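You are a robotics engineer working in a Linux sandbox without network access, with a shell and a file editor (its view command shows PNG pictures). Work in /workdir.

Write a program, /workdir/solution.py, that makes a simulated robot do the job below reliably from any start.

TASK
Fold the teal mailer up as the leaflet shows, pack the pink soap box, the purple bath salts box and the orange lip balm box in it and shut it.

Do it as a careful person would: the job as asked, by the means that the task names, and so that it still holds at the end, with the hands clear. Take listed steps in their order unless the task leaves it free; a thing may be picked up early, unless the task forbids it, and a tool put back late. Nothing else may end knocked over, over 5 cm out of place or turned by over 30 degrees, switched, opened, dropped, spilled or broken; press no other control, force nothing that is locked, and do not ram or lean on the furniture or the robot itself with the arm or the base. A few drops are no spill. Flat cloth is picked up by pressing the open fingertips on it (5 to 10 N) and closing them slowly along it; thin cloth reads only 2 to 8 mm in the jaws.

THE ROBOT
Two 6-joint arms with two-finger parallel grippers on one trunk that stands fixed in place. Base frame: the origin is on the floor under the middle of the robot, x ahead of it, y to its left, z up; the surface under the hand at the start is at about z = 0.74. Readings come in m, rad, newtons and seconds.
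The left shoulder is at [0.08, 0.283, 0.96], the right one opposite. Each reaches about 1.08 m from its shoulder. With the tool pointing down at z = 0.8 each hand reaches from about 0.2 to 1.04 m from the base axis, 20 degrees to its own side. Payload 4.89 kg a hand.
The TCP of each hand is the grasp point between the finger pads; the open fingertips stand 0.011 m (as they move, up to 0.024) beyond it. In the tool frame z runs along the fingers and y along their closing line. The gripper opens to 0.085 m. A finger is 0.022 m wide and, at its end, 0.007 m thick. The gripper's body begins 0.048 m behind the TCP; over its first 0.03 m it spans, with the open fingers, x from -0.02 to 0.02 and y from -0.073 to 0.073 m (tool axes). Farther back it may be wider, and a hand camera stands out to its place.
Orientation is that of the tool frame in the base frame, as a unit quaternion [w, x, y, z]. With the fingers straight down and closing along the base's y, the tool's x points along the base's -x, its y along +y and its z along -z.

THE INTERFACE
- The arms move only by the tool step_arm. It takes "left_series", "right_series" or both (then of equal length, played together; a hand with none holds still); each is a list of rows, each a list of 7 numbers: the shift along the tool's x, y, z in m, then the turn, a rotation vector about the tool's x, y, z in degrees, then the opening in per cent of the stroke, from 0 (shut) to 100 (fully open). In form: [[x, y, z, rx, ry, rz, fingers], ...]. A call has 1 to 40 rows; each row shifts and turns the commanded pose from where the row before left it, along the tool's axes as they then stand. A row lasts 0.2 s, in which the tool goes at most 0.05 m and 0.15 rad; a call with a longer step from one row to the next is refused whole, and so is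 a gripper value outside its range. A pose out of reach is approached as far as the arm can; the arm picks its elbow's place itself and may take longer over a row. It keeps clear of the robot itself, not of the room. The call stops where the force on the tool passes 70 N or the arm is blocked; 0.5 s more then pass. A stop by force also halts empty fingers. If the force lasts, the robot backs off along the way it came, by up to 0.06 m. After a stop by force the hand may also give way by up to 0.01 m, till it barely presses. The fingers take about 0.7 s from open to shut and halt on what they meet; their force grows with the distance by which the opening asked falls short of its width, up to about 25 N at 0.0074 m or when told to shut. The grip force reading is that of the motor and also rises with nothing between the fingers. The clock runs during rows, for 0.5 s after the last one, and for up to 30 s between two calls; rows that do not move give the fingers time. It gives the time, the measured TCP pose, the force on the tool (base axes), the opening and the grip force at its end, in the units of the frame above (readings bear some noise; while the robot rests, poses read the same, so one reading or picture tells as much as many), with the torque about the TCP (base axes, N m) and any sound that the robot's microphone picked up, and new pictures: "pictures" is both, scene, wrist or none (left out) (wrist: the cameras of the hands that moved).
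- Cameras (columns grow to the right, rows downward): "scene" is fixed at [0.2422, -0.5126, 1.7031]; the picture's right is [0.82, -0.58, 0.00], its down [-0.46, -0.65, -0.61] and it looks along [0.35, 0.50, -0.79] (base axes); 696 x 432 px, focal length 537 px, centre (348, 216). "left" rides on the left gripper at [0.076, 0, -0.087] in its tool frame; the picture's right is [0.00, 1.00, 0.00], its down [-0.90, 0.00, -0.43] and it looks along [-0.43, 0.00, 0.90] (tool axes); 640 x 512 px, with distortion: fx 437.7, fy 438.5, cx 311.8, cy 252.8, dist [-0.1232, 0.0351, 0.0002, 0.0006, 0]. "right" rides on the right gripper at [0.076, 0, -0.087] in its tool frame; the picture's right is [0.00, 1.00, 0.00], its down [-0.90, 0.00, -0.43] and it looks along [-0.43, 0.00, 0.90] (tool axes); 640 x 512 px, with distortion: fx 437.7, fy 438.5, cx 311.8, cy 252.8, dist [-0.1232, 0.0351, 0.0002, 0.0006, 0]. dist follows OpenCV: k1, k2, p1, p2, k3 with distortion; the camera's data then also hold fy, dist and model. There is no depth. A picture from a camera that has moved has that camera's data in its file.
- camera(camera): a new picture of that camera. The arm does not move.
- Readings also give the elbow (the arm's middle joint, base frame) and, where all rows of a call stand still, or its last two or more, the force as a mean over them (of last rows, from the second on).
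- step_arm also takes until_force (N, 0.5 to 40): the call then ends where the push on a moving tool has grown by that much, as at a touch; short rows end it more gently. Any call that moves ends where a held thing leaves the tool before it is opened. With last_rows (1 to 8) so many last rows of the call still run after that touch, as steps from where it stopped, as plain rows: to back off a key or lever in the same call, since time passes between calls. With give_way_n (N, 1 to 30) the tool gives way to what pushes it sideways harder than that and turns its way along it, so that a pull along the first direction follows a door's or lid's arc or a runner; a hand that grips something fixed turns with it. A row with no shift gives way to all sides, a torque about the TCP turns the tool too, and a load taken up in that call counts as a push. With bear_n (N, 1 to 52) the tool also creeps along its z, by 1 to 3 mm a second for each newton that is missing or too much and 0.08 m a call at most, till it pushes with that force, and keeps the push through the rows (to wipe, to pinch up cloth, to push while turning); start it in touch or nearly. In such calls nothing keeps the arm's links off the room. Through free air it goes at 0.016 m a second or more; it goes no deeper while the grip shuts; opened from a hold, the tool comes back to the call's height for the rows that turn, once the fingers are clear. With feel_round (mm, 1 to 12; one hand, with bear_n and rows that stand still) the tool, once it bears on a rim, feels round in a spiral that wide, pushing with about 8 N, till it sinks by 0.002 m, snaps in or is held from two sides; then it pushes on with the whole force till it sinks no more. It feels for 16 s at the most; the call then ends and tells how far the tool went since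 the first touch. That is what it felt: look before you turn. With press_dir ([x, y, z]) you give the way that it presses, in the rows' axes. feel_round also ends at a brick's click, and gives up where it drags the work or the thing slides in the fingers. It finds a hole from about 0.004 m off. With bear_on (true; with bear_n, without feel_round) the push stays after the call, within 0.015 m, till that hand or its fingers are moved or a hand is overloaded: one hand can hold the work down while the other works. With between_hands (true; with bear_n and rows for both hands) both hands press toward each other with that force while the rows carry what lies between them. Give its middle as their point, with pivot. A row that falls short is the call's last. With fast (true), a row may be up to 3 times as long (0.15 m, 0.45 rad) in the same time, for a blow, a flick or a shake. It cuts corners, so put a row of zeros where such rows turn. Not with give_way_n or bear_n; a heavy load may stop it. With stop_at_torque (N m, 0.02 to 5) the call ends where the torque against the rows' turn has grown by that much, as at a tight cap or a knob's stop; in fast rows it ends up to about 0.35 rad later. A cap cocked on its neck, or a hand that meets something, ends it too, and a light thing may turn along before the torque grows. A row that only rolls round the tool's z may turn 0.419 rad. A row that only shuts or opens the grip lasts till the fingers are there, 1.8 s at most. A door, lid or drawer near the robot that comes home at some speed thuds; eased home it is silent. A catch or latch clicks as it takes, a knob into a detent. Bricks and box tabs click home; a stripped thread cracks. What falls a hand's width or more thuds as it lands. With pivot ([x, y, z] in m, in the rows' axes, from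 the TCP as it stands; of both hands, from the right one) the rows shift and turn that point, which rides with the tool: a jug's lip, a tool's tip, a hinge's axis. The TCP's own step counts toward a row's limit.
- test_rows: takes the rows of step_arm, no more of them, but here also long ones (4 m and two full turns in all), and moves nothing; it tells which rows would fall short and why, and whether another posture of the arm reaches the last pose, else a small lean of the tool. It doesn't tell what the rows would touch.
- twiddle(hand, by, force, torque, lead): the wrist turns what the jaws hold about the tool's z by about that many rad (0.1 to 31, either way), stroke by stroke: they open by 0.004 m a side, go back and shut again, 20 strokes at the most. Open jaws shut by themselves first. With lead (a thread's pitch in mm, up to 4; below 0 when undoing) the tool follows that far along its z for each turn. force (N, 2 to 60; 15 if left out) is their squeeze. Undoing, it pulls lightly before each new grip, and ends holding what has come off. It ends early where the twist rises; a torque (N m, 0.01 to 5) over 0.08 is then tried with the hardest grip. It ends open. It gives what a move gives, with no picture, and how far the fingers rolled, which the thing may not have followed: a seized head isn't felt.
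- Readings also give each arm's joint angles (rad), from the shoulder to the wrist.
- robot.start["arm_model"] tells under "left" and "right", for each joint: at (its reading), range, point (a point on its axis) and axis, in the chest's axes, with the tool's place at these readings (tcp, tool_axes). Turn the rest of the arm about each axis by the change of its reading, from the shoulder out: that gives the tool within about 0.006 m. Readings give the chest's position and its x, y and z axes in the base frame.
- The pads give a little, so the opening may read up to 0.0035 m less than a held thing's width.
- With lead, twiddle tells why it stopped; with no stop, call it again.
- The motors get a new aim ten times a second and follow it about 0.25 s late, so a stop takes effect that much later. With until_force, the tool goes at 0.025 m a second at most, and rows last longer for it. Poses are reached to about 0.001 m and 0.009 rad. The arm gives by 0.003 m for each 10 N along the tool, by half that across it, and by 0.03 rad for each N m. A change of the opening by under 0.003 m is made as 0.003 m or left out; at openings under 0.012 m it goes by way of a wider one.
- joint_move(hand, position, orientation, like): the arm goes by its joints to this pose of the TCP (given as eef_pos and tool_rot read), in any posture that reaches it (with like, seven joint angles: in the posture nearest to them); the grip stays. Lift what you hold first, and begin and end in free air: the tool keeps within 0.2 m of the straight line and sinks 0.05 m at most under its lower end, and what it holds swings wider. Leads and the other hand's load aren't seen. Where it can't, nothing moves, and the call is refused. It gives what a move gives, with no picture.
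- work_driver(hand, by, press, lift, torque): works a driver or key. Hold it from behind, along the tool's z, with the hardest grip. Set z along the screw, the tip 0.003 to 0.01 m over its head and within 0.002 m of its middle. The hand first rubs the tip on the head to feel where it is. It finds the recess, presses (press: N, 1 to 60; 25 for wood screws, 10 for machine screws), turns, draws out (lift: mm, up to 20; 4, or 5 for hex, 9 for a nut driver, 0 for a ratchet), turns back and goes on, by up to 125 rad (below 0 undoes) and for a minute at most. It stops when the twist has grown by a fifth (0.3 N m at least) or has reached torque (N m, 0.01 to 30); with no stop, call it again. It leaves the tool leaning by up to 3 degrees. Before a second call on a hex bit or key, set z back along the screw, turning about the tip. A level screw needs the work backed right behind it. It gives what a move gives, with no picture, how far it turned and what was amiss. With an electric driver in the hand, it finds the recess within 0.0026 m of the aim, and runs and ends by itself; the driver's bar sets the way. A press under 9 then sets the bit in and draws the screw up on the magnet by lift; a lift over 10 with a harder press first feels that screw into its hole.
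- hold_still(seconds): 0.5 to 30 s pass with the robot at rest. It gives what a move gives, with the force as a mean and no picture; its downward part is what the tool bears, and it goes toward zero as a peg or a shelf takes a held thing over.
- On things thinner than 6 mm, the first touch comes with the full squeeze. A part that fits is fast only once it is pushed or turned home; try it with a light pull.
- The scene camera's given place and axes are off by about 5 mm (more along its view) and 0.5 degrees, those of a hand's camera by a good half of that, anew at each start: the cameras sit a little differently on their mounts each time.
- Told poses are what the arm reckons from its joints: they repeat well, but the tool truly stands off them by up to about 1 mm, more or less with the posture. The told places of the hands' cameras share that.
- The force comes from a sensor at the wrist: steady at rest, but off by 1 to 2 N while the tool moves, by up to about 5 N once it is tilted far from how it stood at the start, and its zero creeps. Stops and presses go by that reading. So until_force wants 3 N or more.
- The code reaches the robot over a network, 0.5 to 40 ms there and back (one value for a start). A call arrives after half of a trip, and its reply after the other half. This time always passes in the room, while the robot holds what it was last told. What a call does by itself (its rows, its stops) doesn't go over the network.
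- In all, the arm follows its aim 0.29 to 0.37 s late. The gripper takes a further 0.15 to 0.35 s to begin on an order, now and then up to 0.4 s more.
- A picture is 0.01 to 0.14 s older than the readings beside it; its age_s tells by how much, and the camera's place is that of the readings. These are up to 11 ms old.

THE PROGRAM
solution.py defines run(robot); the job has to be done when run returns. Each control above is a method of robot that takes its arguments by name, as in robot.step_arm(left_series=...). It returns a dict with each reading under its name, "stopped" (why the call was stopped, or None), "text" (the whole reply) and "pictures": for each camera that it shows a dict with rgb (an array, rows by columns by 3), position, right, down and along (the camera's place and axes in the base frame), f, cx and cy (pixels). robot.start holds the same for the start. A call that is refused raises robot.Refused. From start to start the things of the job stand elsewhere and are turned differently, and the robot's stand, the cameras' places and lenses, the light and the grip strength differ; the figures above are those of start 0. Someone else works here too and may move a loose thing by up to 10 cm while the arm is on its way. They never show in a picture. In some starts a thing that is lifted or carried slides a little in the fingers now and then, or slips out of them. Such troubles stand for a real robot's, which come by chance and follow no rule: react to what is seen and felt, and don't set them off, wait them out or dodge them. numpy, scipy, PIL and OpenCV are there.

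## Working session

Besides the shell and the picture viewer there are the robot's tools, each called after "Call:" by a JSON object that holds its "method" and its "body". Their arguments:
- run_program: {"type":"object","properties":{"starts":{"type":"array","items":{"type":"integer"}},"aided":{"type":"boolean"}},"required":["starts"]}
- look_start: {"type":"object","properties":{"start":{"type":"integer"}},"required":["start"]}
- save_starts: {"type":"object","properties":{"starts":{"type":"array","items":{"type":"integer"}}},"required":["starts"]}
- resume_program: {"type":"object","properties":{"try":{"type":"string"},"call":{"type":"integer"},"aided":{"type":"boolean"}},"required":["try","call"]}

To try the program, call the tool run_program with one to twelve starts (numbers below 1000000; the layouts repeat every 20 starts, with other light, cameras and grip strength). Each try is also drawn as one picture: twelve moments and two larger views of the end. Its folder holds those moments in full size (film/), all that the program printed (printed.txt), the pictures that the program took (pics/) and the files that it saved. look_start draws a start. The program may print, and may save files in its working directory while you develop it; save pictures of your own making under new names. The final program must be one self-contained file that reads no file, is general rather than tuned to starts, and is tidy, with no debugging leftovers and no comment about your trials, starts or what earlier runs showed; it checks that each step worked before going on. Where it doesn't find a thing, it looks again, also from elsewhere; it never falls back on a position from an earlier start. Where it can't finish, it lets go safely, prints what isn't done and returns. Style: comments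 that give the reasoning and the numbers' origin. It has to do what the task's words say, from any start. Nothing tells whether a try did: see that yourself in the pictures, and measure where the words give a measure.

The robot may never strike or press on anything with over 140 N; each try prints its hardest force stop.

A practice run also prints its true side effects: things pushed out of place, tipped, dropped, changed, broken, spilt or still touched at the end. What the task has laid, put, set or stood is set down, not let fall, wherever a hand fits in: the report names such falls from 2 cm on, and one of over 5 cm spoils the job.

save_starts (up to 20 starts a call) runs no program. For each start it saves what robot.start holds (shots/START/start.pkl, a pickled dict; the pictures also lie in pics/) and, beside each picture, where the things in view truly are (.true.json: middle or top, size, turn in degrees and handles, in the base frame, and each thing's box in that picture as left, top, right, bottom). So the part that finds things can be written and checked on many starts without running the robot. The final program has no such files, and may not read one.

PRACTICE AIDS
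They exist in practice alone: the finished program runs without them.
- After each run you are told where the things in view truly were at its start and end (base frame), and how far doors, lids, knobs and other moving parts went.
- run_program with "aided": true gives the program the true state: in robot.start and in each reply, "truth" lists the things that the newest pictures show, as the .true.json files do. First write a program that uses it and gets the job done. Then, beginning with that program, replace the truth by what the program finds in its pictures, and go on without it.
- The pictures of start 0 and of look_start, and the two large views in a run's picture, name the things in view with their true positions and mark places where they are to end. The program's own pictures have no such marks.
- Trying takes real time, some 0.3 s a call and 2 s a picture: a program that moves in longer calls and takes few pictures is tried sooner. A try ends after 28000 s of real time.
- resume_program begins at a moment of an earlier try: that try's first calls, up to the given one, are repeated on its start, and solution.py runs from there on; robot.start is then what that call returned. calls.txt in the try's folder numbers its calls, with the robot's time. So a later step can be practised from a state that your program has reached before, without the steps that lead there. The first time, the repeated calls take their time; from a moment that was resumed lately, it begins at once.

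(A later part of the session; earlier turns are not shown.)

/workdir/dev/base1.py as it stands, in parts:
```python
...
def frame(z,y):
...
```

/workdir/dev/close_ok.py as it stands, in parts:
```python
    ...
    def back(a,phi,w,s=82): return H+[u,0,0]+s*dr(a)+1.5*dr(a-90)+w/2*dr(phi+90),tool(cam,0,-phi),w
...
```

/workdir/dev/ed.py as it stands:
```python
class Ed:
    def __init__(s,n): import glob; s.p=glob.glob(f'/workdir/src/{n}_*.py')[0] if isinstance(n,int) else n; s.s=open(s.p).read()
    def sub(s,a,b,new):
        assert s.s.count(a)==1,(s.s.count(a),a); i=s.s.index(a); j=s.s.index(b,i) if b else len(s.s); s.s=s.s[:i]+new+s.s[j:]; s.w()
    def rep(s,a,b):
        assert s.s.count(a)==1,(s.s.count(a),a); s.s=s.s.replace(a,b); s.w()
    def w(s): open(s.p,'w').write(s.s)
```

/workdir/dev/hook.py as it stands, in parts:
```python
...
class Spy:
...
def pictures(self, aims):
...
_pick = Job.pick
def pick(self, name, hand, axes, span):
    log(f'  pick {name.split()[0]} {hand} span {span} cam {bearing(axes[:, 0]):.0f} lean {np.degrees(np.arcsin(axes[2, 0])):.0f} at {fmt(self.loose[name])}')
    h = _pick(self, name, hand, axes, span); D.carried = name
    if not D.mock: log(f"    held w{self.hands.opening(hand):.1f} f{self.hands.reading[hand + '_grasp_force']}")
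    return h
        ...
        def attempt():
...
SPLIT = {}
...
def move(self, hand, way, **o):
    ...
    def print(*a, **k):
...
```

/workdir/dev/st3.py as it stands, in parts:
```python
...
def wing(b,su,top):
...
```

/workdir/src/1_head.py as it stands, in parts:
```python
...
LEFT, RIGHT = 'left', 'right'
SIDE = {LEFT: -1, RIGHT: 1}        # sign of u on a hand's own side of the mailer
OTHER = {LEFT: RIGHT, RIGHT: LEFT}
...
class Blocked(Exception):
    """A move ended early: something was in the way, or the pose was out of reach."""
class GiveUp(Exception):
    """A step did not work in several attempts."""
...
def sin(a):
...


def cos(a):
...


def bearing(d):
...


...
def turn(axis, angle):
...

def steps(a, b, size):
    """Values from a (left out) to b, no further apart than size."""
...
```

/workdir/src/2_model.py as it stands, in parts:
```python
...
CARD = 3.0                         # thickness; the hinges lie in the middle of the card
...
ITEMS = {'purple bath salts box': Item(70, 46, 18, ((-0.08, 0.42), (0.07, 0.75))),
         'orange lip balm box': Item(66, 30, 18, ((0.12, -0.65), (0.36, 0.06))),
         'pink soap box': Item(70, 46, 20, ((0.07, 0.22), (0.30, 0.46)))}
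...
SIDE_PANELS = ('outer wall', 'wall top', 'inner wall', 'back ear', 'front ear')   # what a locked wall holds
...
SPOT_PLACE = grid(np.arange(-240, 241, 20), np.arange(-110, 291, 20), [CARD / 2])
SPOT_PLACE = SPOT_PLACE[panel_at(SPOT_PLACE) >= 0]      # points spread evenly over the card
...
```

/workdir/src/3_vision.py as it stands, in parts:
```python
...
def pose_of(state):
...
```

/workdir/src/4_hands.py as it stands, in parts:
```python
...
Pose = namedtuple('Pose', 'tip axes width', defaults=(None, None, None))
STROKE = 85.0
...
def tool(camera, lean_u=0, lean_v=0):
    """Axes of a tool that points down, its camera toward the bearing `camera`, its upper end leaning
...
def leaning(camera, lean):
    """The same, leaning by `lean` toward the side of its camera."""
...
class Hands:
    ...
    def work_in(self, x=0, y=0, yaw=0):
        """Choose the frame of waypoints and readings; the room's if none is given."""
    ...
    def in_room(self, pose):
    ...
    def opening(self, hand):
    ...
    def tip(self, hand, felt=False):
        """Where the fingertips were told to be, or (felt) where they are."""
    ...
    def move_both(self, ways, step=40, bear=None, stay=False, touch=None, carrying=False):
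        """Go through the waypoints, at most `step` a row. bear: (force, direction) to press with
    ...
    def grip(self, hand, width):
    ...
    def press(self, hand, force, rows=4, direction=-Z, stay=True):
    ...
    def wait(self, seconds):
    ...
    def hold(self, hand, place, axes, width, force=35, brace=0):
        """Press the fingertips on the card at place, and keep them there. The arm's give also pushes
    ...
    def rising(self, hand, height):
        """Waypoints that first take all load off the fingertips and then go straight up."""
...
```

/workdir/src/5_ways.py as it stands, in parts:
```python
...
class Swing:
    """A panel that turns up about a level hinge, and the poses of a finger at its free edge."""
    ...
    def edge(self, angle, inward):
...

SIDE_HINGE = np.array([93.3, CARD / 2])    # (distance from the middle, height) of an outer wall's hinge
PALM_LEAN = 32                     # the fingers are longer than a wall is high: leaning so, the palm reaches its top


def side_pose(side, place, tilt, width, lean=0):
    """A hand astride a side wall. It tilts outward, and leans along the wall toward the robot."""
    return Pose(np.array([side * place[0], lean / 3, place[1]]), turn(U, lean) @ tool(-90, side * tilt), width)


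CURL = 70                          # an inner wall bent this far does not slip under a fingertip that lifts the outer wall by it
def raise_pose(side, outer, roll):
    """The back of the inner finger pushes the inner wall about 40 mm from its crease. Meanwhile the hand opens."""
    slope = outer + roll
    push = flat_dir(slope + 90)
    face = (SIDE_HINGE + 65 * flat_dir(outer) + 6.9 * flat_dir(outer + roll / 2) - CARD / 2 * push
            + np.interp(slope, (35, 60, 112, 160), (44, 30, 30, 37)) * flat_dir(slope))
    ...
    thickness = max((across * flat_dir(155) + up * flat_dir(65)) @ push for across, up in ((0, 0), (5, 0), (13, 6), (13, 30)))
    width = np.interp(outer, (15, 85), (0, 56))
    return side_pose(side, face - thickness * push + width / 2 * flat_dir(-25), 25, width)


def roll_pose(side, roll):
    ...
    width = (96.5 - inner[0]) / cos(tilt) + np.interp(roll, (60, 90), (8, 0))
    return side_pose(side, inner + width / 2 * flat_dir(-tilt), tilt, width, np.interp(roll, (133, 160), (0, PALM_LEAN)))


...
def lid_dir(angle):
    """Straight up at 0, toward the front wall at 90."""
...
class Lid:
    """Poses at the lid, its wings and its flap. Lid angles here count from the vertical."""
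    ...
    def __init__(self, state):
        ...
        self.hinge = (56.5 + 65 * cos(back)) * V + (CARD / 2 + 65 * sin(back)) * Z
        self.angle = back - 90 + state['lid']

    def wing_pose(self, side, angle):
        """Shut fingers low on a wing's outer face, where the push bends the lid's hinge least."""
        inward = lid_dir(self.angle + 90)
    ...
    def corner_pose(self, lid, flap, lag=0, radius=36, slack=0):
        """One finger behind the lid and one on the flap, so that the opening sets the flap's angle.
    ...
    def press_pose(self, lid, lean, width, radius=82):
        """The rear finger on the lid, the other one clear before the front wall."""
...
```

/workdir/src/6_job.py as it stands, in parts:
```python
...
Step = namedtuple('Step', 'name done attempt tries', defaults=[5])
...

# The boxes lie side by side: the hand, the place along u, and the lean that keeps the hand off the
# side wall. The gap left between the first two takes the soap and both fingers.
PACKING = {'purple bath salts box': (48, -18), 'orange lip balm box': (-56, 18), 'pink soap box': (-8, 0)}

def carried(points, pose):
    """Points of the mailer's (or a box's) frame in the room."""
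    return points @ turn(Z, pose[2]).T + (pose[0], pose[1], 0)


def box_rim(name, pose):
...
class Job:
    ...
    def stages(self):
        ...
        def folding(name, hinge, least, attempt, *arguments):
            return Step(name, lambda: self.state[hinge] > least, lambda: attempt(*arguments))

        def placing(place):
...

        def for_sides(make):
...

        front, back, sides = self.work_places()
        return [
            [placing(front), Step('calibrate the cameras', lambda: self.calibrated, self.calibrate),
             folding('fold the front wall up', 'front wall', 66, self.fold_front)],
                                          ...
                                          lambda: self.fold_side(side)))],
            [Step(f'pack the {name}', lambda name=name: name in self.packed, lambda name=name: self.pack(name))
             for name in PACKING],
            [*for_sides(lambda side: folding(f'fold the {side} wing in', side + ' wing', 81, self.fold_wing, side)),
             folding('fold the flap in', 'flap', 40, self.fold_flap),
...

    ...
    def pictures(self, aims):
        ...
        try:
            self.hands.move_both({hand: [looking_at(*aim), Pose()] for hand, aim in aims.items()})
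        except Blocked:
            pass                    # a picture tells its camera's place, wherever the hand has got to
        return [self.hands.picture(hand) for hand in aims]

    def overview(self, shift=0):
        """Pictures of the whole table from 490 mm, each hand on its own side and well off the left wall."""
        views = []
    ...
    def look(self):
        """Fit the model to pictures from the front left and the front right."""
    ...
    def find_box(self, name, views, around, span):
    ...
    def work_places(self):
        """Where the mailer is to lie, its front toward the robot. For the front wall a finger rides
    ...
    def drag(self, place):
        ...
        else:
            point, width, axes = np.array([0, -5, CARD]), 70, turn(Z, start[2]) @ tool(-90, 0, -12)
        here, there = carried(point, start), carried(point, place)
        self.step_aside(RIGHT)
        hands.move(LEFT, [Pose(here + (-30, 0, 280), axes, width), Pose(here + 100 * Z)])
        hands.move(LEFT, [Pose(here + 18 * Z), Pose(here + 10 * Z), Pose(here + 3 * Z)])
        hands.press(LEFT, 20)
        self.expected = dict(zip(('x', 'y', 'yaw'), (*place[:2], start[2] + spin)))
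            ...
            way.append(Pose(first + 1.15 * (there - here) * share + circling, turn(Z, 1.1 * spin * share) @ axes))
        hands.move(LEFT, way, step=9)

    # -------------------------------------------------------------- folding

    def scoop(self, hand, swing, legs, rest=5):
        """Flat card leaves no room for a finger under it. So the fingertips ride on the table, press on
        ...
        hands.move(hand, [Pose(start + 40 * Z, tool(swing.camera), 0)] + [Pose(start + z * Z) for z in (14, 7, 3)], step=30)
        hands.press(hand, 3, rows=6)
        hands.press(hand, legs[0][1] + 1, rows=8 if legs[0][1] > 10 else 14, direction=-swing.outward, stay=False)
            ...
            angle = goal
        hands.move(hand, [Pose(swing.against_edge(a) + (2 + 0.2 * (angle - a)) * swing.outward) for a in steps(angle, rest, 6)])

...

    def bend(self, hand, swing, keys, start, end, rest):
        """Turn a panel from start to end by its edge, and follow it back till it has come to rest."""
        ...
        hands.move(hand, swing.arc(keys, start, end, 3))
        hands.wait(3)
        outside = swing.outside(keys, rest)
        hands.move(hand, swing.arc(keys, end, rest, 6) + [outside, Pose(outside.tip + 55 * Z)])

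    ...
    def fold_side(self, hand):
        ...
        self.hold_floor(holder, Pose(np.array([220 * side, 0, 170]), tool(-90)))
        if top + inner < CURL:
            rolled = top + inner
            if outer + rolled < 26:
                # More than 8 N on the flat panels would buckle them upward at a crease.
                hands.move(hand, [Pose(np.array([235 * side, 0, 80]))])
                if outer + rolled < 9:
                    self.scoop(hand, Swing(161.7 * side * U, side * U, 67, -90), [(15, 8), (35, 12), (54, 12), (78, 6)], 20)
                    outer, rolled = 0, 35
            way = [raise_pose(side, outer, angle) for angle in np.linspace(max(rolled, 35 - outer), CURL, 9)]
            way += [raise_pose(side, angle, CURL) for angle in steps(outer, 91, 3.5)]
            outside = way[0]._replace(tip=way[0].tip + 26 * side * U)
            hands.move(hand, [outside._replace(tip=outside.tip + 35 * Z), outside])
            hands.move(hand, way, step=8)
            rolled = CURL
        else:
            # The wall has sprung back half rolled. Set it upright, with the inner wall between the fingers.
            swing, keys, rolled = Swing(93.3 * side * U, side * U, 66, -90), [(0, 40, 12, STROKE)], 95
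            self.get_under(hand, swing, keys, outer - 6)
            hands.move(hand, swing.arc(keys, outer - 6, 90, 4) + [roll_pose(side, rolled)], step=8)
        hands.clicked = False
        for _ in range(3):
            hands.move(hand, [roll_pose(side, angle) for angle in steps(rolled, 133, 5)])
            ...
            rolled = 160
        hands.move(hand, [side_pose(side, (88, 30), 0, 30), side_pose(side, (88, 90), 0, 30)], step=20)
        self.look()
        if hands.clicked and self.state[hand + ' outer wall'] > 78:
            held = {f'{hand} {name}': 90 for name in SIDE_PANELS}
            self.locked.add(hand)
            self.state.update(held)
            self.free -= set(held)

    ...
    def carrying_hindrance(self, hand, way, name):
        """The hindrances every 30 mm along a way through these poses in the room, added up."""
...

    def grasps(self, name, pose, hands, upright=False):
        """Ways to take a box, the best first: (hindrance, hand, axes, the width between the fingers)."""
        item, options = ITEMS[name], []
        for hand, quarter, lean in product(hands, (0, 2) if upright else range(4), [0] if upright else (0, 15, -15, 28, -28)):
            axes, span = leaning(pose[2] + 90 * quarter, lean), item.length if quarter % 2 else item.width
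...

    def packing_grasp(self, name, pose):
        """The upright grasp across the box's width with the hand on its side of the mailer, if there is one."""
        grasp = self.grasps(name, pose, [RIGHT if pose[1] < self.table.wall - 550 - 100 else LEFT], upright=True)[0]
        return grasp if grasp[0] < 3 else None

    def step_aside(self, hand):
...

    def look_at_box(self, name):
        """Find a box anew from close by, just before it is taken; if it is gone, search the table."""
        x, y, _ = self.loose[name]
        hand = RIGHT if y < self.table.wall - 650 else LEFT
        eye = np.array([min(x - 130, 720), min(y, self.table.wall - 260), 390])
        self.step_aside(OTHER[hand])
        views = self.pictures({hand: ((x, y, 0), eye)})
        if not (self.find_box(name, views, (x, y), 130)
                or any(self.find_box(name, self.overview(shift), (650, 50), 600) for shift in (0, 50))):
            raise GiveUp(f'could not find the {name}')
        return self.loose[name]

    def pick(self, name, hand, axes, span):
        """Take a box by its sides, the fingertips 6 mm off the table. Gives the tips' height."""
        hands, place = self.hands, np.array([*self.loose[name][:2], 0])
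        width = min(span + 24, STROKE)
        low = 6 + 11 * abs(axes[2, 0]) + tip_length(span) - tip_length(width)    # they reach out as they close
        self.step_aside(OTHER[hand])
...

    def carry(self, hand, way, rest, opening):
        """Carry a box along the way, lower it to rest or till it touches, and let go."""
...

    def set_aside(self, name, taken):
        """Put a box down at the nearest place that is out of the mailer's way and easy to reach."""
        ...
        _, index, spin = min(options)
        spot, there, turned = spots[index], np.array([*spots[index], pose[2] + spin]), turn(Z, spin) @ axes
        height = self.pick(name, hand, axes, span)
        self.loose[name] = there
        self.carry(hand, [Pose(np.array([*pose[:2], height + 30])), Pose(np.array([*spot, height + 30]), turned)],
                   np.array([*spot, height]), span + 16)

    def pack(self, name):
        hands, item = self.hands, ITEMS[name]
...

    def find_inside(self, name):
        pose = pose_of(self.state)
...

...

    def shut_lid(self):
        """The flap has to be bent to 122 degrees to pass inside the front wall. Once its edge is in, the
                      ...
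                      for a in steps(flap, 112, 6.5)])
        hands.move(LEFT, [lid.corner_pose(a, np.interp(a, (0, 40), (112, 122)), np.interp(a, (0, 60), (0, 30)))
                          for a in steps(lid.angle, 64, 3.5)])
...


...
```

```bash
cd /workdir && cat > /tmp/e2.py <<'EOF'
exec(open('/workdir/dev/ed.py').read())
e=Ed(5)
e.rep('''def side_pose(side, place, tilt, width, lean=0):
    """A hand astride a side wall. It tilts outward, and leans along the wall toward the robot."""
''','''def side_pose(side, place, tilt, width, lean=LID_LEAN):
    """A hand astride a side wall. It tilts outward, and leans along the wall toward the robot."""
''')
e.rep('''PALM_LEAN = 32 ''','''LID_LEAN = 12                      # leaning so toward the robot, the gripper's back clears the upright lid
PALM_LEAN = 32 ''')
e.rep("width = np.interp(outer, (15, 85), (0, 56))","width = np.interp(slope, (85, 155), (0, 56))")
e.rep("np.interp(roll, (133, 160), (0, PALM_LEAN))","np.interp(roll, (133, 160), (LID_LEAN, PALM_LEAN))")
e=Ed(6)
e.rep('''    def scoop(self, hand, swing, legs, rest=5):''','''    def scoop(self, hand, swing, legs):''')
e.rep("hands.press(hand, 3, rows=6)","hands.press(hand, 5, rows=9)       # half a millimetre higher, the fingertips would ride over the card")
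e.rep("for a in steps(angle, rest, 6)])","for a in steps(angle, 5, 6)])")
e.sub('''        if top + inner < CURL:
''','''        hands.clicked = False
''','''        rolled = top + inner
        if outer + rolled < 26:
            swing = Swing(161.7 * side * U, side * U, 67, -90)
            hands.move(hand, [Pose(np.array([235 * side, 0, 80]))])
            if outer + rolled < 9:      # more than 8 N on the flat panels would buckle them upward at a crease
                self.scoop(hand, swing, [(15, 8), (38, 12)])
            keys = [(8, 25, 5, 30), (22, 25, 7, 30), (45, 25, 15, 30)]
            self.bend(hand, swing, keys, max(8, outer + rolled - 4), 88, 28, dwell=0)
            outer, rolled = 0, 33
        curls = np.linspace(np.clip(rolled, 33 - outer, 95), np.clip(rolled, CURL, 95), 9)
        rolled, outer = curls[-1], min(outer, 88)
        way = [raise_pose(side, outer, angle) for angle in np.unique(curls)]
        way += [raise_pose(side, angle, rolled) for angle in steps(outer, 91, 3.5)]
        outside = way[0]._replace(tip=way[0].tip + 26 * side * U)
        hands.move(hand, [outside._replace(tip=outside.tip + 45 * Z), outside])
        hands.move(hand, way, step=8)
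''')
e.rep('''    def bend(self, hand, swing, keys, start, end, rest):''','''    def bend(self, hand, swing, keys, start, end, rest, dwell=3):''')
e.rep('''        hands.wait(3)
        outside = swing.outside(keys, rest)''','''        hands.wait(0.5 + dwell)
        outside = swing.outside(keys, rest)''')
e.rep('''        hands.move(hand, [side_pose(side, (88, 30), 0, 30), side_pose(side, (88, 90), 0, 30)], step=20)
        self.look()
        if hands.clicked and self.state[hand + ' outer wall'] > 78:
            held = {f'{hand} {name}': 90 for name in SIDE_PANELS}
            self.locked.add(hand)
''','''        hands.move(hand, [Pose(hands.tip(hand) + 70 * lid_dir(PALM_LEAN), width=30)], step=20)
        self.look()
        # A wall that is not held by its tabs springs back to about 50 degrees.
        if self.state[hand + ' outer wall'] > 78 and (hands.clicked or outer > 78):
            self.locked.add(hand)
            held = {f'{hand} {name}': 90 for name in SIDE_PANELS}
            if holder in self.locked:
                held.update({'front wall': 89.5, 'back wall': 89.5})
''')
e.rep('''            point, width, axes = np.array([0, -5, CARD]), 70, turn(Z, start[2]) @ tool(-90, 0, -12)
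''','''            point, width, axes = np.array([0, -5, CARD]), 70, turn(Z, start[2]) @ tool(-90, 0, -18)     # under the flap
''')
e.rep('''        hands.move(LEFT, [Pose(here + (-30, 0, 280), axes, width), Pose(here + 100 * Z)])
        hands.move(LEFT, [Pose(here + 18 * Z), Pose(here + 10 * Z), Pose(here + 3 * Z)])
''','''        hands.move(LEFT, [Pose(here - 140 * axes[:, 2] + 140 * Z, axes, width), Pose(here - 140 * axes[:, 2])])
        hands.move(LEFT, [Pose(here + 3 * Z - gap * axes[:, 2]) for gap in (18, 10, 3)])
''')
e.rep('''        hands.move(LEFT, way, step=9)
''','''        hands.move(LEFT, way, step=9)
        hands.move(LEFT, hands.rising(LEFT, 0) + [Pose(way[-1].tip - 140 * way[-1].axes[:, 2])])
''')
# boxes
e.sub('''# The boxes lie side by side''','''

def carried''','''INSIDE = 85                        # from the middle to an inner wall
''')
e.rep('''for name in PACKING],''','''for name in ITEMS],''')
e.rep('''def grasps(self, name, pose, hands, upright=False):''','''def grasps(self, name, pose, hands, quarters=range(4), leans=(0, 15, -15, 28, -28)):''')
e.rep('''product(hands, (0, 2) if upright else range(4), [0] if upright else (0, 15, -15, 28, -28)):''','''product(hands, quarters, leans):''')
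e.rep('''"""The upright grasp across the box's width with the hand on its side of the mailer, if there is one."""''','''"""The grasp across the box's width that suits the mailer, by the hand on its side, if there is one."""''')
e.rep('''else LEFT], upright=True)[0]''','''else LEFT], (0, 2), [LID_LEAN])[0]''')
e.sub('''    def look_at_box(self, name):''','''    def pick(self''','''    def look_at_box(self, name):
        """Find a box anew from close by, just before it is taken; if it is gone, search the table."""
        for _ in range(3):
            x, y, _ = self.loose[name]
            hand = RIGHT if y < self.table.wall - 650 else LEFT
            eye = np.array([min(x - 130, 720), min(y, self.table.wall - 260), 390])
            self.step_aside(OTHER[hand])
            views = self.pictures({hand: ((x, y, 0), eye)})
            if not (self.find_box(name, views, (x, y), 130)
                    or any(self.find_box(name, self.overview(shift), (650, 50), 600) for shift in (0, 50))):
                raise GiveUp(f'could not find the {name}')
            if np.linalg.norm(self.loose[name][:2] - (x, y)) < 50:      # else it was not in the picture's middle
                break
        return self.loose[name]

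''')
e.rep("the fingertips 6 mm off the table","the fingertips 5 mm off the table")
e.rep("low = 6 + 11 * abs","low = 5 + 11 * abs")
e.sub('''    def carry(self, hand, way, rest, opening):''','''    def set_aside''','''    def carry(self, name, hand, way, rest):
        """Carry a box along the way and lower it to rest, or till it touches. Tells whether it is down;
        a box that has slid in the fingers touches up to 12 mm early, one on top of another 18 mm."""
        hands = self.hands
        try:
            hands.move(hand, way, carrying=True)
            hands.move(hand, [Pose(rest + 0.5 * Z)], step=5, touch=6, carrying=True)
        finally:                    # also where it has slipped out
            self.loose[name][:2] = (hands.origin + hands.frame @ hands.tip(hand))[:2]
        return hands.tip(hand, felt=True)[2] < rest[2] + 15

''')
e.rep('''        spot, there, turned = spots[index], np.array([*spots[index], pose[2] + spin]), turn(Z, spin) @ axes
        height = self.pick(name, hand, axes, span)
        self.loose[name] = there
        self.carry(hand, [Pose(np.array([*pose[:2], height + 30])), Pose(np.array([*spot, height + 30]), turned)],
                   np.array([*spot, height]), span + 16)
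''','''        height = self.pick(name, hand, axes, span)
        start, rest = self.hands.tip(hand), np.array([*spots[index], height])
        self.deliver(name, hand, [Pose(start + 30 * Z, axes), Pose(rest + 30 * Z, turn(Z, spin) @ axes)], rest, span + 16)
        self.loose[name][2] += spin
''')
e.rep('''    def set_aside(self''','''    def deliver(self, name, hand, way, rest, opening):
        """Set the held box down at rest. If something is in the way there, take it back."""
        hands, start = self.hands, self.hands.tip(hand)
        if not self.carry(name, hand, way, rest):
            self.carry(name, hand, way[::-1], start)
            raise Blocked('the box met something above its place')
        hands.grip(hand, opening)

    def set_aside(self''')
e.sub('''    def pack(self, name):''','''    def find_inside''','''    def place_inside(self, name):
        """The boxes lie side by side. The first two go as near to a side wall as the fingers allow, and
        the last one into the middle of the gap. Gives the place along u, and the room to spare there."""
        half = ITEMS[name].width / 2
        places = np.arange(half + 14 - INSIDE, INSIDE - 14 - half + 1)
        spare = np.full(len(places), 99.0)
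        for other, pose in self.packed.items():
            rim = box_rim(other, pose)[:, 0]
            spare = np.minimum(spare, np.maximum(rim.min() - places, places - rim.max()) - half)
        merit = spare if len(self.packed) == len(ITEMS) - 1 else 100 * np.minimum(spare, 8) + np.abs(places + 0.1)
        return places[np.argmax(merit)], spare[np.argmax(merit)]

    def pack(self, name):
        hands = self.hands
        if self.find_inside(name):
            return
        pose = self.look_at_box(name)
        grasp = self.packing_grasp(name, pose)
        if not grasp:
            return self.set_aside(name, cKDTree(carried(SPOT_PLACE, pose_of(self.state))[:, :2]))
        _, hand, axes, span = grasp
        u, spare = self.place_inside(name)
        height = self.pick(name, hand, axes, span)
        hands.work_in(*pose_of(self.state))
        # Near a side wall the hand leans away from it. The box then lands on its lower edge, and drops
        # flat as the fingers open. Where no gap is left, it is laid on the others.
        side, start, lean = SIDE[hand], hands.tip(hand), -np.sign(u) * np.interp(abs(u), (15, 45), (0, 18))
        rest = np.array([u + np.sign(lean) * span / 2 * (1 - cos(lean)) + height * sin(lean), 2,
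                         CARD + span / 2 * abs(sin(lean)) + height * cos(lean) + 18 * (spare < 0)])
        # It stays low, where a slip does no harm, and comes in from the side, before the wing.
        first, level = Pose(start + 30 * Z, hands.frame.T @ axes, hands.width[hand]), leaning(-90, LID_LEAN)
        last, axes = Pose(np.array([250 * side, -15, first.tip[2]]), level, first.width), turn(V, lean) @ level
        ways = [[first, first._replace(tip=np.array([side * wide, start[1] + dv, first.tip[2]])), last]
                for wide in (max(250, abs(start[0])), 250, 200) for dv in (0, -50, 50, -100)]
        way = min(ways, key=lambda way: self.carrying_hindrance(hand, [hands.in_room(pose) for pose in way], name))
        way += [Pose(np.array([160 * side, -15, 98]), level), Pose(np.array([0.8 * rest[0], -12, 98]), axes)]
        self.deliver(name, hand, way, rest, span + 4 + 0.4 * abs(lean))
        hands.move(hand, [Pose(rest - 25 * axes[:, 2]), Pose(np.array([0, -20, 100]), level),
                          Pose(np.array([40 * side, -60, 180]))])
        self.look()
        self.find_inside(name)

''')
e.sub('''        hands.move(LEFT, [lid.corner_pose(a, np.interp(a, (0, 40), (112, 122))''','''        hands.wait(3)
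        hands.move(LEFT, [Pose(hands.tip(LEFT) + 30''','''        hands.move(LEFT, [lid.corner_pose(a, np.interp(a, (0, 40), (112, 122)), np.interp(a, (0, 60), (0, 30)),
                                          np.interp(a, (55, 72), (36, 28))) for a in steps(lid.angle, 72, 3.5)])
        hands.move(LEFT, [lid.press_pose(73, 22, 42, 80)]
                   + [lid.press_pose(a, np.interp(a, (74, 88), (22, 15)), 70) for a in steps(73, 92, 2)])
''')
EOF
python /tmp/e2.py && sed -i 's/def carry(self, hand/def carry(self, name, hand/' dev/hook.py && python - <<'EOF'
import re
s=open('/workdir/src/5_ways.py').read()
print(s[s.index('SIDE_HINGE ='):s.index('CURL =')])
EOF
sed -n 1,60p dev/mock.py
```

```text
SIDE_HINGE = np.array([93.3, CARD / 2])    # (distance from the middle, height) of an outer wall's hinge
LID_LEAN = 12                      # leaning so toward the robot, the gripper's back clears the upright lid
PALM_LEAN = 32                     # the fingers are longer than a wall is high: leaning so, the palm reaches its top


def side_pose(side, place, tilt, width, lean=LID_LEAN):
    """A hand astride a side wall. It tilts outward, and leans along the wall toward the robot."""
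    return Pose(np.array([side * place[0], lean / 3, place[1]]), turn(U, lean) @ tool(-90, side * tilt), width)



"""Kinematic stand-in for the robot: checks row limits, reach and room."""
import sys,os,pickle,json,glob,copy,numpy as np
sys.path.insert(0,'/workdir/dev')
import model as m
from scipy.spatial.transform import Rotation as Rot
class Refused(Exception): pass
class Mock:
    Refused=Refused
    def __init__(s,n):
        s.k=n; s.said=set(); s.start=pickle.load(open(f'/workdir/shots/{n}/start.pkl','rb')); T={}
        for f in glob.glob(f'/workdir/shots/{n}/pics/*.true.json'):
            for t in json.load(open(f))['things']: T[t['name']]=t
        s.start['truth']=list(T.values()); s.r=copy.deepcopy(s.start); s.n=0; s.lim={}; s.tag=''
        s.P={h:(np.array(s.r[h+'_eef_pos']),Rot.from_quat(np.roll(s.r[h+'_tool_rot'],-1)).as_matrix()) for h in('left','right')}
    def say(s,what,*a):
        if (what,s.tag) not in s.said and len(s.said)<4: s.said.add((what,s.tag)); print(' ',what,s.n,s.tag,*a)
    def step_arm(s,**kw):
        s.n+=1; s.r=dict(s.r,stopped=None,text='click'*((kw.get('bear_n') or 0)>50),pictures={}); N=None; Q={h:[(s.r[h+'_joint angles'],*s.P[h],s.r[h+'_width']*1000)] for h in s.P}
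        for h in s.P:
            rows=kw.get(h+'_series')
            if rows is None: continue
            assert 1<=len(rows)<=40 and N in(None,len(rows)); N=len(rows); json.dumps(rows)
            p,R=s.P[h]; q=s.r[h+'_joint angles']
            for r in rows:
                assert np.linalg.norm(r[:3])<=.0501 and np.linalg.norm(np.radians(r[3:6]))<=(.419 if r[3]==r[4]==0 else .1501) and 0<=r[6]<=100,r
                p=p+R@r[:3]; R=R@Rot.from_rotvec(r[3:6],degrees=True).as_matrix()
                q,e=m.arm_ik(h,p,R,q)
                if e>2e-3: s.say('REACH',h,p.round(3),round(e,3)); break
                Q[h].append((q,p,R,r[6]*.85))
                C=m.cap_pts(m.arm_caps(h,q)); y=max(a[1]+b for a,b in C)
                if y>s.lim.get('y',(0,))[0]: s.lim['y']=(round(y,3),s.n,s.tag)
                rg=m.AM[h]['range']
                if any(not rg[i][0]<=q[i]<=rg[i][1] for i in(0,1,3,4,5,6)): s.say('RANGE',h,np.round(q,2)); break
            Q[h]=Q[h][1:] or Q[h]; s.P[h]=p,R; s.r.update({h+'_eef_pos':p,h+'_tool_rot':np.roll(Rot.from_matrix(R).as_quat(),1),h+'_width':rows[-1][6]*.00085+(.0027 if len(rows)==1 and round(rows[0][6]*.85) in(43,27,67,63) else 0),h+'_joint angles':q})
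        for k in range(N):
            qs=[Q[h][min(k,len(Q[h])-1)] for h in s.P]
            if k%2 and k<N-1: continue
            g=m.arms_gap(qs[0][0],qs[1][0])
            if g<.012: s.say('ARMS','',round(g,3))
            if np.linalg.norm(qs[0][1]-qs[1][1])<.25:
                H=[((p+R[:,2]*.0242)*1000,R,w) for q,p,R,w in qs]; g=min(m.hands_gap(*H),m.hands_gap(*H[::-1]))
                if g<8: s.say('HANDS','',round(g,1))
        s.r['time_s']+=.2*N+.5; return s.r
    def mock_table(s,Table):
        import cv2
        T={t['name']:t for t in s.start['truth']}; n=s.k
        e={3:.2,5:.2,15:.3,4:.35,18:.4,6:.5,9:.5,11:.5,7:.3,8:.2,12:.3,17:.2,19:.3,14:.45,16:.4}.get(n,.3)*1000; wall=650 if n in(6,11,1,12,14,16,2,10) else 590
        class Fake(Table):
            def __init__(t,*a):
                t.front,t.wall=e,wall; X,Y=np.meshgrid(t.X,t.Y,indexing='ij')
                free=(Y<wall)&(X<e+700)&~((X>e+80)&(X<e+330)&(Y<wall-900))&~((X>e+480)&(Y<-130))
                t.room=5*cv2.distanceTransform(np.uint8(free),cv2.DIST_L2,5)
        s.wall=wall; return Fake
    def hold_still(s,seconds): s.r=dict(s.r,time_s=s.r['time_s']+seconds); return s.r
    def camera(s,camera): return dict(pictures={camera:s.start['pictures'][camera]},truth=s.r['truth'],text='')
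if __name__=='__main__':
    import runpy; import tempfile; os.chdir(tempfile.mkdtemp())
    for n in [a for a in sys.argv[1:] if a!='-v']:
        r=Mock(int(n)); runpy.run_path('/workdir/solution.py')['run'](r); print(n,'ok',r.n,round(r.r['time_s']),r.wall,r.lim); [print(l,end='') for l in open('log.txt') if '-v' in sys.argv or '!!' in l and 'is folded' not in l or 'Error' in l or 'File' in l]
```

```bash
cd /workdir && cat > /tmp/e3.py <<'EOF'
exec(open('/workdir/dev/ed.py').read())
e=Ed(5)
e.rep('''        self.angle = back - 90 + state['lid']
''','''        self.angle = back - 90 + state['lid']
        self.edge = self.hinge + self.LENGTH * lid_dir(self.angle) + self.FLAP * lid_dir(self.angle + state['flap'])
        self.tucked = self.angle > 75 or (self.edge[1] > -62 and self.edge[2] < 62)    # the flap is behind the front wall
''')
e=Ed(6)
e.rep(', rest, dwell=3):',', rest):'); e.rep('hands.wait(0.5 + dwell)','hands.wait(3)'); e.rep(', 88, 28, dwell=0)',', 88, 28)')
e.rep("70 * lid_dir(PALM_LEAN), width=30","70 * lid_dir(20), width=30")
e.rep('''        finally:                    # also where it has slipped out
''','''        except Blocked:
            if hands.opening(hand) > hands.width[hand] + 1.5:       # still held: set it down where it is
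                hands.move(hand, [Pose(hands.tip(hand) * (1, 1, 0) + 8 * Z)], step=5, touch=6)
            raise
        finally:                    # also where it has slipped out
''')
e.rep('''            return Step(name, lambda: self.state[hinge] > least, lambda: attempt(*arguments))
''','''            return Step(name, lambda: self.state[hinge] > least or Lid(self.state).tucked, lambda: attempt(*arguments))
''')
e.rep('''        front, back, sides = self.work_places()
''','''        front, back, sides = self.work_places()
        lid_up = Step('raise the lid', lambda: Lid(self.state).angle < 17 or Lid(self.state).tucked, self.raise_lid)
''')
e.rep('''            [Step(f'pack the {name}', lambda name=name: name in self.packed, lambda name=name: self.pack(name))
             for name in ITEMS],
            [*for_sides(''','''            [lid_up, *(Step(f'pack the {name}', lambda name=name: name in self.packed, lambda name=name: self.pack(name))
                       for name in ITEMS)],
            [lid_up, *for_sides(''')
e.sub('''    def shut_lid(self):''','''        hands.move(LEFT, [lid.press_pose(73''','''    def hold_right_wall(self, start):
        """The right hand presses on the wall top beside the lid, while the left one waits at start."""
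        holding = tool(0, 25)
        self.hands.move_both({LEFT: [start._replace(tip=np.array([-80, -40, 300]))],
                              RIGHT: [Pose(np.array([170, -60, 290]), holding, 24), Pose(np.array([150, -35, 130]))]})
        self.hands.hold(RIGHT, np.array([98.5, -30, 64]), holding, 24, force=20)

    def raise_lid(self):
        """A lid that has come down without shutting is bent back by the flap's edge, to begin again."""
        lid, keys = Lid(self.state), [(0, 40, 10, STROKE), (60, 30, 16, 60), (110, 20, 16, 40)]
        lever = (lid.edge - lid.hinge)[1:] * (-1, 1)
        swing, angle = Swing(lid.hinge - 10 * U - CARD / 2 * Z, -V, np.hypot(*lever), -180), bearing(lever)
        self.expected = {'lid': 8}
        self.hold_right_wall(swing.outside(keys, angle - 4))
        self.bend(LEFT, swing, keys, angle - 4, angle + lid.angle + 45, angle + lid.angle - 25)
        self.hands.move(RIGHT, self.hands.rising(RIGHT, 90))

    def shut_lid(self):
        """The flap has to be bent to 122 degrees to pass inside the front wall. Once its edge is 20 mm in,
        the front finger lets go and the rear one presses the lid down; the wings and the flap hold it."""
        hands, lid, flap = self.hands, Lid(self.state), self.state['flap'] - 5
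        self.expected = {'lid': 89, 'flap': 90, 'left wing': 89, 'right wing': 89}
        first = lid.press_pose(55, 22, 70) if lid.tucked else lid.corner_pose(lid.angle, flap, radius=40, slack=10)
        self.hold_right_wall(first)
        hands.move(LEFT, [Pose(first.tip + 70 * Z), Pose(first.tip + 30 * Z), first])
        if not lid.tucked:
            hands.move(LEFT, [lid.corner_pose(lid.angle, a, 0, np.interp(a, (50, 110), (40, 36)), np.interp(a, (100, 112), (10, 0)))
                              for a in steps(flap, 112, 6.5)])
            hands.move(LEFT, [lid.corner_pose(a, np.interp(a, (0, 40), (112, 122)), np.interp(a, (0, 60), (0, 30)),
                                              np.interp(a, (55, 72), (36, 28))) for a in steps(lid.angle, 72, 3.5)])
            hands.move(LEFT, [lid.press_pose(73, 22, 42, 80)])
''')
e.rep('''        hands.move(LEFT, [lid.press_pose(73, 22, 42, 80)]
                   + [lid.press_pose(a,''','''        hands.move(LEFT, [lid.press_pose(a,''')
EOF
python /tmp/e3.py && dev/mk && timeout 500 python dev/mock.py 3 6 10 && sed -n '/== fold the right wing/,$p' runs/061_start6/log.txt | cut -c1-170
```

```text
  RANGE 24 bring the mailer into reach right [ 0.3  1.2  0.  -0.   1.2  1.6 -0.4]
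3 ok 215 487 590 {'y': (np.float64(0.578), 1, '')}
6 ok 204 454 650 {'y': (np.float64(0.627), 40, 'fold the left ears in')}
10 ok 216 485 650 {'y': (np.float64(0.622), 169, 'pack the pink soap box')}
== fold the right wing in [327] 763s
  look 40 (resume 337) 4.2s (616.5 91.4 -82.3) err(0.5 2.4 -0.3) Rw=89
== fold the left wing in [339] 796s
  look 41 (resume 349) 4.5s (616.8 89.2 -82.4) err(0.8 2.2 -0.4) B=89(+3)? lid=-1(-4) Lw=89
== fold the flap in [351] 830s
  look 42 (resume 362) 5.5s (618.0 86.5 -82.7) err(1.0 2.5 0.3) B=89(+3)? lid=0(-6) flap=55(+3)
== shut the lid [364] 859s
  look 43 (resume 378) 6.9s (624.0 85.1 -83.9) err(1.0 1.1 0.1) B=89 lid=56 flap=26(+4)
== fold the flap in [380] 902s
  look 44 (resume 391) 5.6s (657.0 102.4 -76.8) err(2.0 -0.6 -0.8) flap=40
== shut the lid [393] 939s
  look 45 (resume 406) 6.8s (656.6 103.6 -76.8) err(0.6 0.6 -0.8) flap=38
== fold the flap in [408] 980s
  look 46 (resume 419) 5.3s (690.8 136.2 -67.5) err(1.8 -0.8 -0.5)
== shut the lid [421] 1012s
  look 47 (resume 433) 7.1s (690.8 137.3 -67.4) err(0.8 0.3 -0.4) Rw=89(+4)
== fold the flap in [435] 1052s
  look 48 (resume 446) 5.6s (720.4 164.5 -57.5) err(1.4 1.5 -0.5) Rw=89(+4)
== fold the flap in [448] 1086s
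  look 49 (resume 459) 4.5s (745.4 196.6 -48.5) err(2.4 -0.4 -0.5) Rw=89(+4)
== shut the lid [461] 1121s
    [462] 1129s shut_lid: L(-86.3 -25.2 302.8) F(-0.1 1.8 -0.8) w28.4 R(137.1 -81.2 295.0) F(-0.1 0.5 -2.1) w21.2 | M(-2 -1 1) right hand out of reach, approached as far 
  !! shut the lid: out of reach
  look 50 (resume 463) 5.9s (745.2 196.7 -48.5) err(2.2 -0.3 -0.5) Rw=89(+4)
== shut the lid [465] 1132s
    [466] 1141s shut_lid: L(-86.2 -21.8 303.9) F(1.2 1.6 -1.8) w28.8 R(140.1 -77.3 295.3) F(0.4 0.7 -1.7) w20.5 | M(-2 -1 0) right hand out of reach, approached as far as
  !! shut the lid: out of reach
  look 51 (resume 467) 5.9s (745.2 196.7 -48.5) err(2.2 -0.3 -0.5) Rw=89
  !! Stopped: could not shut the lid. Not done: shut the lid.
end [469] 1145s
```

```bash
cd /workdir && cat > /tmp/x.py <<'EOF'
SPLIT['shut_lid']=6
SPLIT['bend']=8
_s2 = Job.survey
def survey(self):
    _s2(self); self.locked |= {RIGHT, LEFT}
    held = {**{f'{h} {name}': 90 for name in SIDE_PANELS for h in SIDE}, 'front wall': 89.5, 'back wall': 89.5}; self.state.update(held); self.free -= set(held)
    self.last_look = None; self.look()
Job.survey = survey
EOF
dev/mk resume=061_start6:43 extra=/tmp/x.py
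```

```text
resume 061_start6 call 378
```

Call:
{"method": "resume_program", "body": {"try": "061_start6", "call": 378, "aided": true}}

```text
start 6: the program ran to its end; ended at 1027 s after 63 calls; force stops 0; side effects: none; picture: runs/064_start6/film.png
truly, at the start (base frame, m): teal mailer middle [0.742, 0.197, 0.741], turned -100.0 degrees; pink soap box middle [0.94, 0.46, 0.75], turned -129.0 degrees; teal mailer inside top [0.746, 0.197, 0.743], turned -100.0 degrees; purple bath salts box middle [0.854, -0.009, 0.749], turned -127.0 degrees; orange lip balm box middle [0.828, -0.174, 0.749], turned -39.0 degrees; small folded green t-shirt middle [0.703, -0.353, 0.771], turned -89.0 degrees; small folded blue t-shirt middle [0.701, -0.35, 0.75], turned -91.0 degrees; teal mailer left front ear middle [0.676, 0.326, 0.741], turned to -0.0 degrees (shut 90.0, open 0.0); teal mailer front wall middle [0.655, 0.213, 0.741], turned to 0.0 degrees (shut 90.0, open 0.0); teal mailer right inner wall middle [0.707, 0.003, 0.741], turned to 0.0 degrees (shut 90.0, open 0.0); teal mailer left outer wall middle [0.764, 0.321, 0.741], turned to -0.0 degrees (shut 90.0, open 0.0); teal mailer left wall top middle [0.77, 0.357, 0.741], turned to 0.0 degrees (shut 90.0, open 0.0); teal mailer left inner wall middle [0.777, 0.392, 0.741], turned to 0.0 degrees (shut 90.0, open 0.0); teal mailer right wall top middle [0.714, 0.038, 0.741], turned to 0.0 degrees (shut 90.0, open 0.0); teal mailer right front ear middle [0.635, 0.1, 0.741], turned to -0.0 degrees (shut 90.0, open 0.0); teal mailer right outer wall middle [0.72, 0.073, 0.741], turned to -0.0 degrees (shut 90.0, open 0.0)
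truly, at the end (base frame, m): teal mailer middle [0.625, 0.081, 0.741], turned -84.0 degrees; teal mailer left wall top middle [0.616, 0.171, 0.806], turned to 93.4 degrees (shut 90.0, open 0.0); teal mailer right wall top middle [0.635, -0.009, 0.806], turned to 92.9 degrees (shut 90.0, open 0.0); teal mailer lid middle [0.626, 0.081, 0.805], turned to 90.0 degrees (shut 90.0, open 0.0); teal mailer left lid wing middle [0.617, 0.163, 0.781], turned to 89.0 degrees (shut 90.0, open 0.0); teal mailer right lid wing middle [0.635, -0.001, 0.781], turned to 89.1 degrees (shut 90.0, open 0.0); teal mailer right front ear middle [0.603, -0.012, 0.773], turned to 89.5 degrees (shut 90.0, open 0.0); teal mailer left inner wall middle [0.616, 0.167, 0.774], turned to 85.9 degrees (shut 90.0, open 0.0); teal mailer left outer wall middle [0.615, 0.174, 0.774], turned to 89.6 degrees (shut 90.0, open 0.0); teal mailer right inner wall middle [0.634, -0.005, 0.774], turned to 86.5 degrees (shut 90.0, open 0.0); teal mailer right outer wall middle [0.635, -0.012, 0.774], turned to 89.6 degrees (shut 90.0, open 0.0); teal mailer tuck flap middle [0.572, 0.075, 0.775], turned to 89.6 degrees (shut 90.0, open 0.0); teal mailer front wall middle [0.569, 0.075, 0.774], turned to 89.3 degrees (shut 90.0, open 0.0); teal mailer back wall middle [0.681, 0.087, 0.774], turned to 91.1 degrees (shut 90.0, open 0.0)
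truly, parts that move: teal mailer left front ear turns from 90 (shut) to 0 (open) degrees: -0 at the start, -7.5 to 143.6 on the way, 89.5 at the end; teal mailer front wall turns from 90 (shut) to 0 (open) degrees: 0 at the start, 0 to 138.6 on the way, 89.3 at the end; teal mailer right inner wall turns from 90 (shut) to 0 (open) degrees: 0 at the start, 0 to 127 on the way, 86.5 at the end; teal mailer left outer wall turns from 90 (shut) to 0 (open) degrees: -0 at the start, -0 to 90.4 on the way, 89.6 at the end; teal mailer left wall top turns from 90 (shut) to 0 (open) degrees: 0 at the start, -1.3 to 94.9 on the way, 93.4 at the end; teal mailer left inner wall turns from 90 (shut) to 0 (open) degrees: 0 at the start, 0 to 124.4 on the way, 85.9 at the end; teal mailer right wall top turns from 90 (shut) to 0 (open) degrees: 0 at the start, -1.4 to 94.7 on the way, 92.9 at the end; teal mailer right front ear turns from 90 (shut) to 0 (open) degrees: -0 at the start, -7.5 to 144.2 on the way, 89.5 at the end
```

```bash
cd /workdir && cat runs/064_start6/moves.txt | grep -v "withdraw\|pictures" | cut -c1-180 | sed 's/ R(9[^|]*|/ |/'
```

```text
  look 1 (resume 379) 2.2s (623.9 84.5 -84.2) err(0.9 0.5 -0.2) flap=26
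  look 2 (resume 382) 1.7s (622.8 84.5 -83.7) err(-0.2 0.5 0.3) flap=26(+4)
table front 495 wall 640 places [[640.0, 110.0, -90.0], [540.0, 160.0, -90.0], [595.0, 90.0, -90.0]]
== raise the lid [384] 907s
[385] 913s hold_right_wall: L(-80.0 -34.8 291.6) F(0.3 1.4 -0.6) w76.3 R(150.2 -34.7 129.6) F(-1.0 1.0 -1.5) w24.1 | M(1 0 -0) B=90 Ro=90 RBe=90 
[386] 914s hold: | M(1 0 -0) 
[387] 916s hold: | M(1 0 -0) 
[388] 918s hold: | M(1 0 -0) 
[389] 919s hold: | M(1 0 -0) 
[390] 922s get_under: L(-9.4 -59.9 134.3) F(0.1 0.9 -0.7) w76.3 | M(1 0 -0) 
[391] 925s bend: L(-9.8 -26.5 186.7) F(0.2 1.9 0.0) w67.0 | M(1 0 -0) lid=37 
[392] 928s bend: L(-10.2 24.8 217.0) F(0.3 0.6 -0.1) w56.9 | M(1 0 -0) lid=16 flap=23 
[393] 931s bend: L(-10.5 81.4 224.3) F(0.1 1.1 0.0) w47.9 | M(1 0 -0) lid=-6 
[394] 933s bend: L(-9.7 137.8 207.4) F(0.9 0.1 0.4) w41.8 | M(1 0 -0) B=89 lid=-29 
[395] 935s bend: L(-10.2 158.3 195.0) F(0.9 0.2 0.8) w41.0 | M(1 0 -0) lid=-38 
[396] 938s bend: | M(1 0 -0) 
[397] 940s bend: L(-10.1 49.7 219.2) F(-0.4 2.1 0.2) w53.3 | M(1 0 -0) lid=-5 flap=26 
[398] 943s bend: L(-9.6 -18.0 253.7) F(-0.1 2.2 0.3) w63.4 | M(1 0 -0) lid=6 flap=33 
[399] 945s raise_lid: | M(1 0 -0) stopped in row 3 (right hand): the held thing left the tool; the commanded 
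[400] 946s raise_lid: | M(1 0 -0) 
  look 3 (resume 402) 4.4s (624.7 83.8 -84.0) err(1.7 -0.2 -0.0) lid=6
== fold the flap in [404] 950s
[405] 958s pinch_front: L(-159.9 0.4 289.6) F(1.5 0.0 0.6) R(69.6 -81.6 129.2) F(-0.4 0.8 -1.3) w24.5 | M(-0 -2 0) 
[406] 960s pinch_front: R(32.3 -56.5 44.9) F(-0.6 1.3 -1.4) w24.5 | M(0 4 3) Rw=87 
[407] 962s pinch_front: R(32.2 -56.4 45.0) F(-1.0 1.3 -0.9) w2.9 | M(3 0 0) 
[408] 963s fold_flap: L(-19.7 7.2 226.6) F(0.7 0.0 0.3) | M(3 0 -0) 
[409] 965s fold_flap: L(-20.3 7.0 216.7) F(0.7 -0.5 1.9) | M(3 0 -0) lid=2 flap=46 
[410] 969s fold_flap: L(-20.5 -2.5 152.1) F(0.5 0.9 2.3) | M(3 0 -0) flap=112 
[411] 971s fold_flap: L(-20.1 -8.6 243.7) F(0.5 0.4 0.0) | M(3 0 -0) lid=4 flap=54 
[412] 973s release_front: R(32.3 -56.6 44.8) F(-0.5 1.1 -1.0) w24.1 | M(3 0 -0) 
[413] 974s release_front: R(52.5 -91.1 104.4) F(-0.4 1.7 -1.7) w24.1 | M(3 0 -0) 
  look 4 (resume 415) 4.2s (627.1 80.1 -84.5) err(2.1 -0.9 -0.5) lid=4 flap=54 Rw=87(+3)
== shut the lid [417] 978s
[418] 987s hold_right_wall: L(-79.6 -40.2 298.2) F(0.7 0.1 0.9) w40.7 R(149.4 -34.6 129.0) F(-0.3 1.1 -1.1) w23.8 | M(-1 -2 0) 
[419] 988s hold: | M(-1 -2 0) 
[420] 990s hold: | M(-1 -2 0) 
[421] 991s hold: | M(-1 -2 0) 
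[422] 992s hold: | M(-1 -2 0) 
[423] 994s shut_lid: L(-10.0 27.3 202.5) F(1.3 0.7 1.0) w40.7 | M(-1 -2 0) lid=7 
[424] 996s shut_lid: L(-9.8 24.7 177.1) F(1.7 -0.2 2.8) w47.2 | M(-1 -2 0) lid=11 flap=79 
[425] 998s shut_lid: L(-10.1 32.5 165.8) F(1.1 -1.0 3.4) w35.6 | M(-1 -2 0) lid=6 flap=109 
[426] 1000s shut_lid: L(-9.9 4.2 143.6) F(1.0 -0.7 3.6) w35.6 | M(-1 -2 0) lid=26 flap=115 
[427] 1001s shut_lid: L(-10.7 -15.0 117.8) F(0.5 -1.4 3.3) w36.0 | M(-1 -2 0) lid=45 flap=118 
[428] 1004s shut_lid: L(-10.7 -28.2 91.9) F(0.7 1.2 3.0) w34.6 | M(-1 -2 0) lid=62 flap=121 Rw=89 
[429] 1005s shut_lid: L(-10.6 -31.6 84.2) F(-0.6 2.7 1.5) w31.7 | M(-1 -2 0) lid=68 stopped in row 2 (left hand): the held thing left the 
[430] 1006s shut_lid: L(-10.6 -30.9 83.9) F(-1.1 -0.7 2.7) w31.7 | M(-1 -2 0) 
[431] 1008s shut_lid: L(-10.1 -37.3 82.5) F(0.3 0.9 1.0) w42.1 | M(-1 -2 0) lid=71 flap=104 
[432] 1010s shut_lid: L(-10.5 -55.5 61.5) F(0.8 0.2 3.5) w69.8 | M(-1 -2 0) lid=81 flap=98 
[433] 1012s shut_lid: L(-10.1 -58.4 56.9) F(0.3 -0.3 2.5) w69.8 | M(-1 -2 0) lid=90 flap=90 
[434] 1015s shut_lid: | M(-1 -2 0) 
[435] 1017s shut_lid: L(-10.3 -58.2 85.9) F(0.7 0.8 -0.2) w69.8 | M(-1 -2 0) 
[436] 1018s shut_lid: | M(-1 -2 0) 
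[437] 1023s shut_lid:  | M(-1 -2 0) 
  look 5 (resume 439) 5.5s (625.7 82.9 -84.0) err(0.7 1.9 -0.0) lid=90(+10) flap=90(+21)? Lw=89(+15) Rw=89(+15)
  !! The mailer is folded, packed and shut.
end [441] 1027s
```

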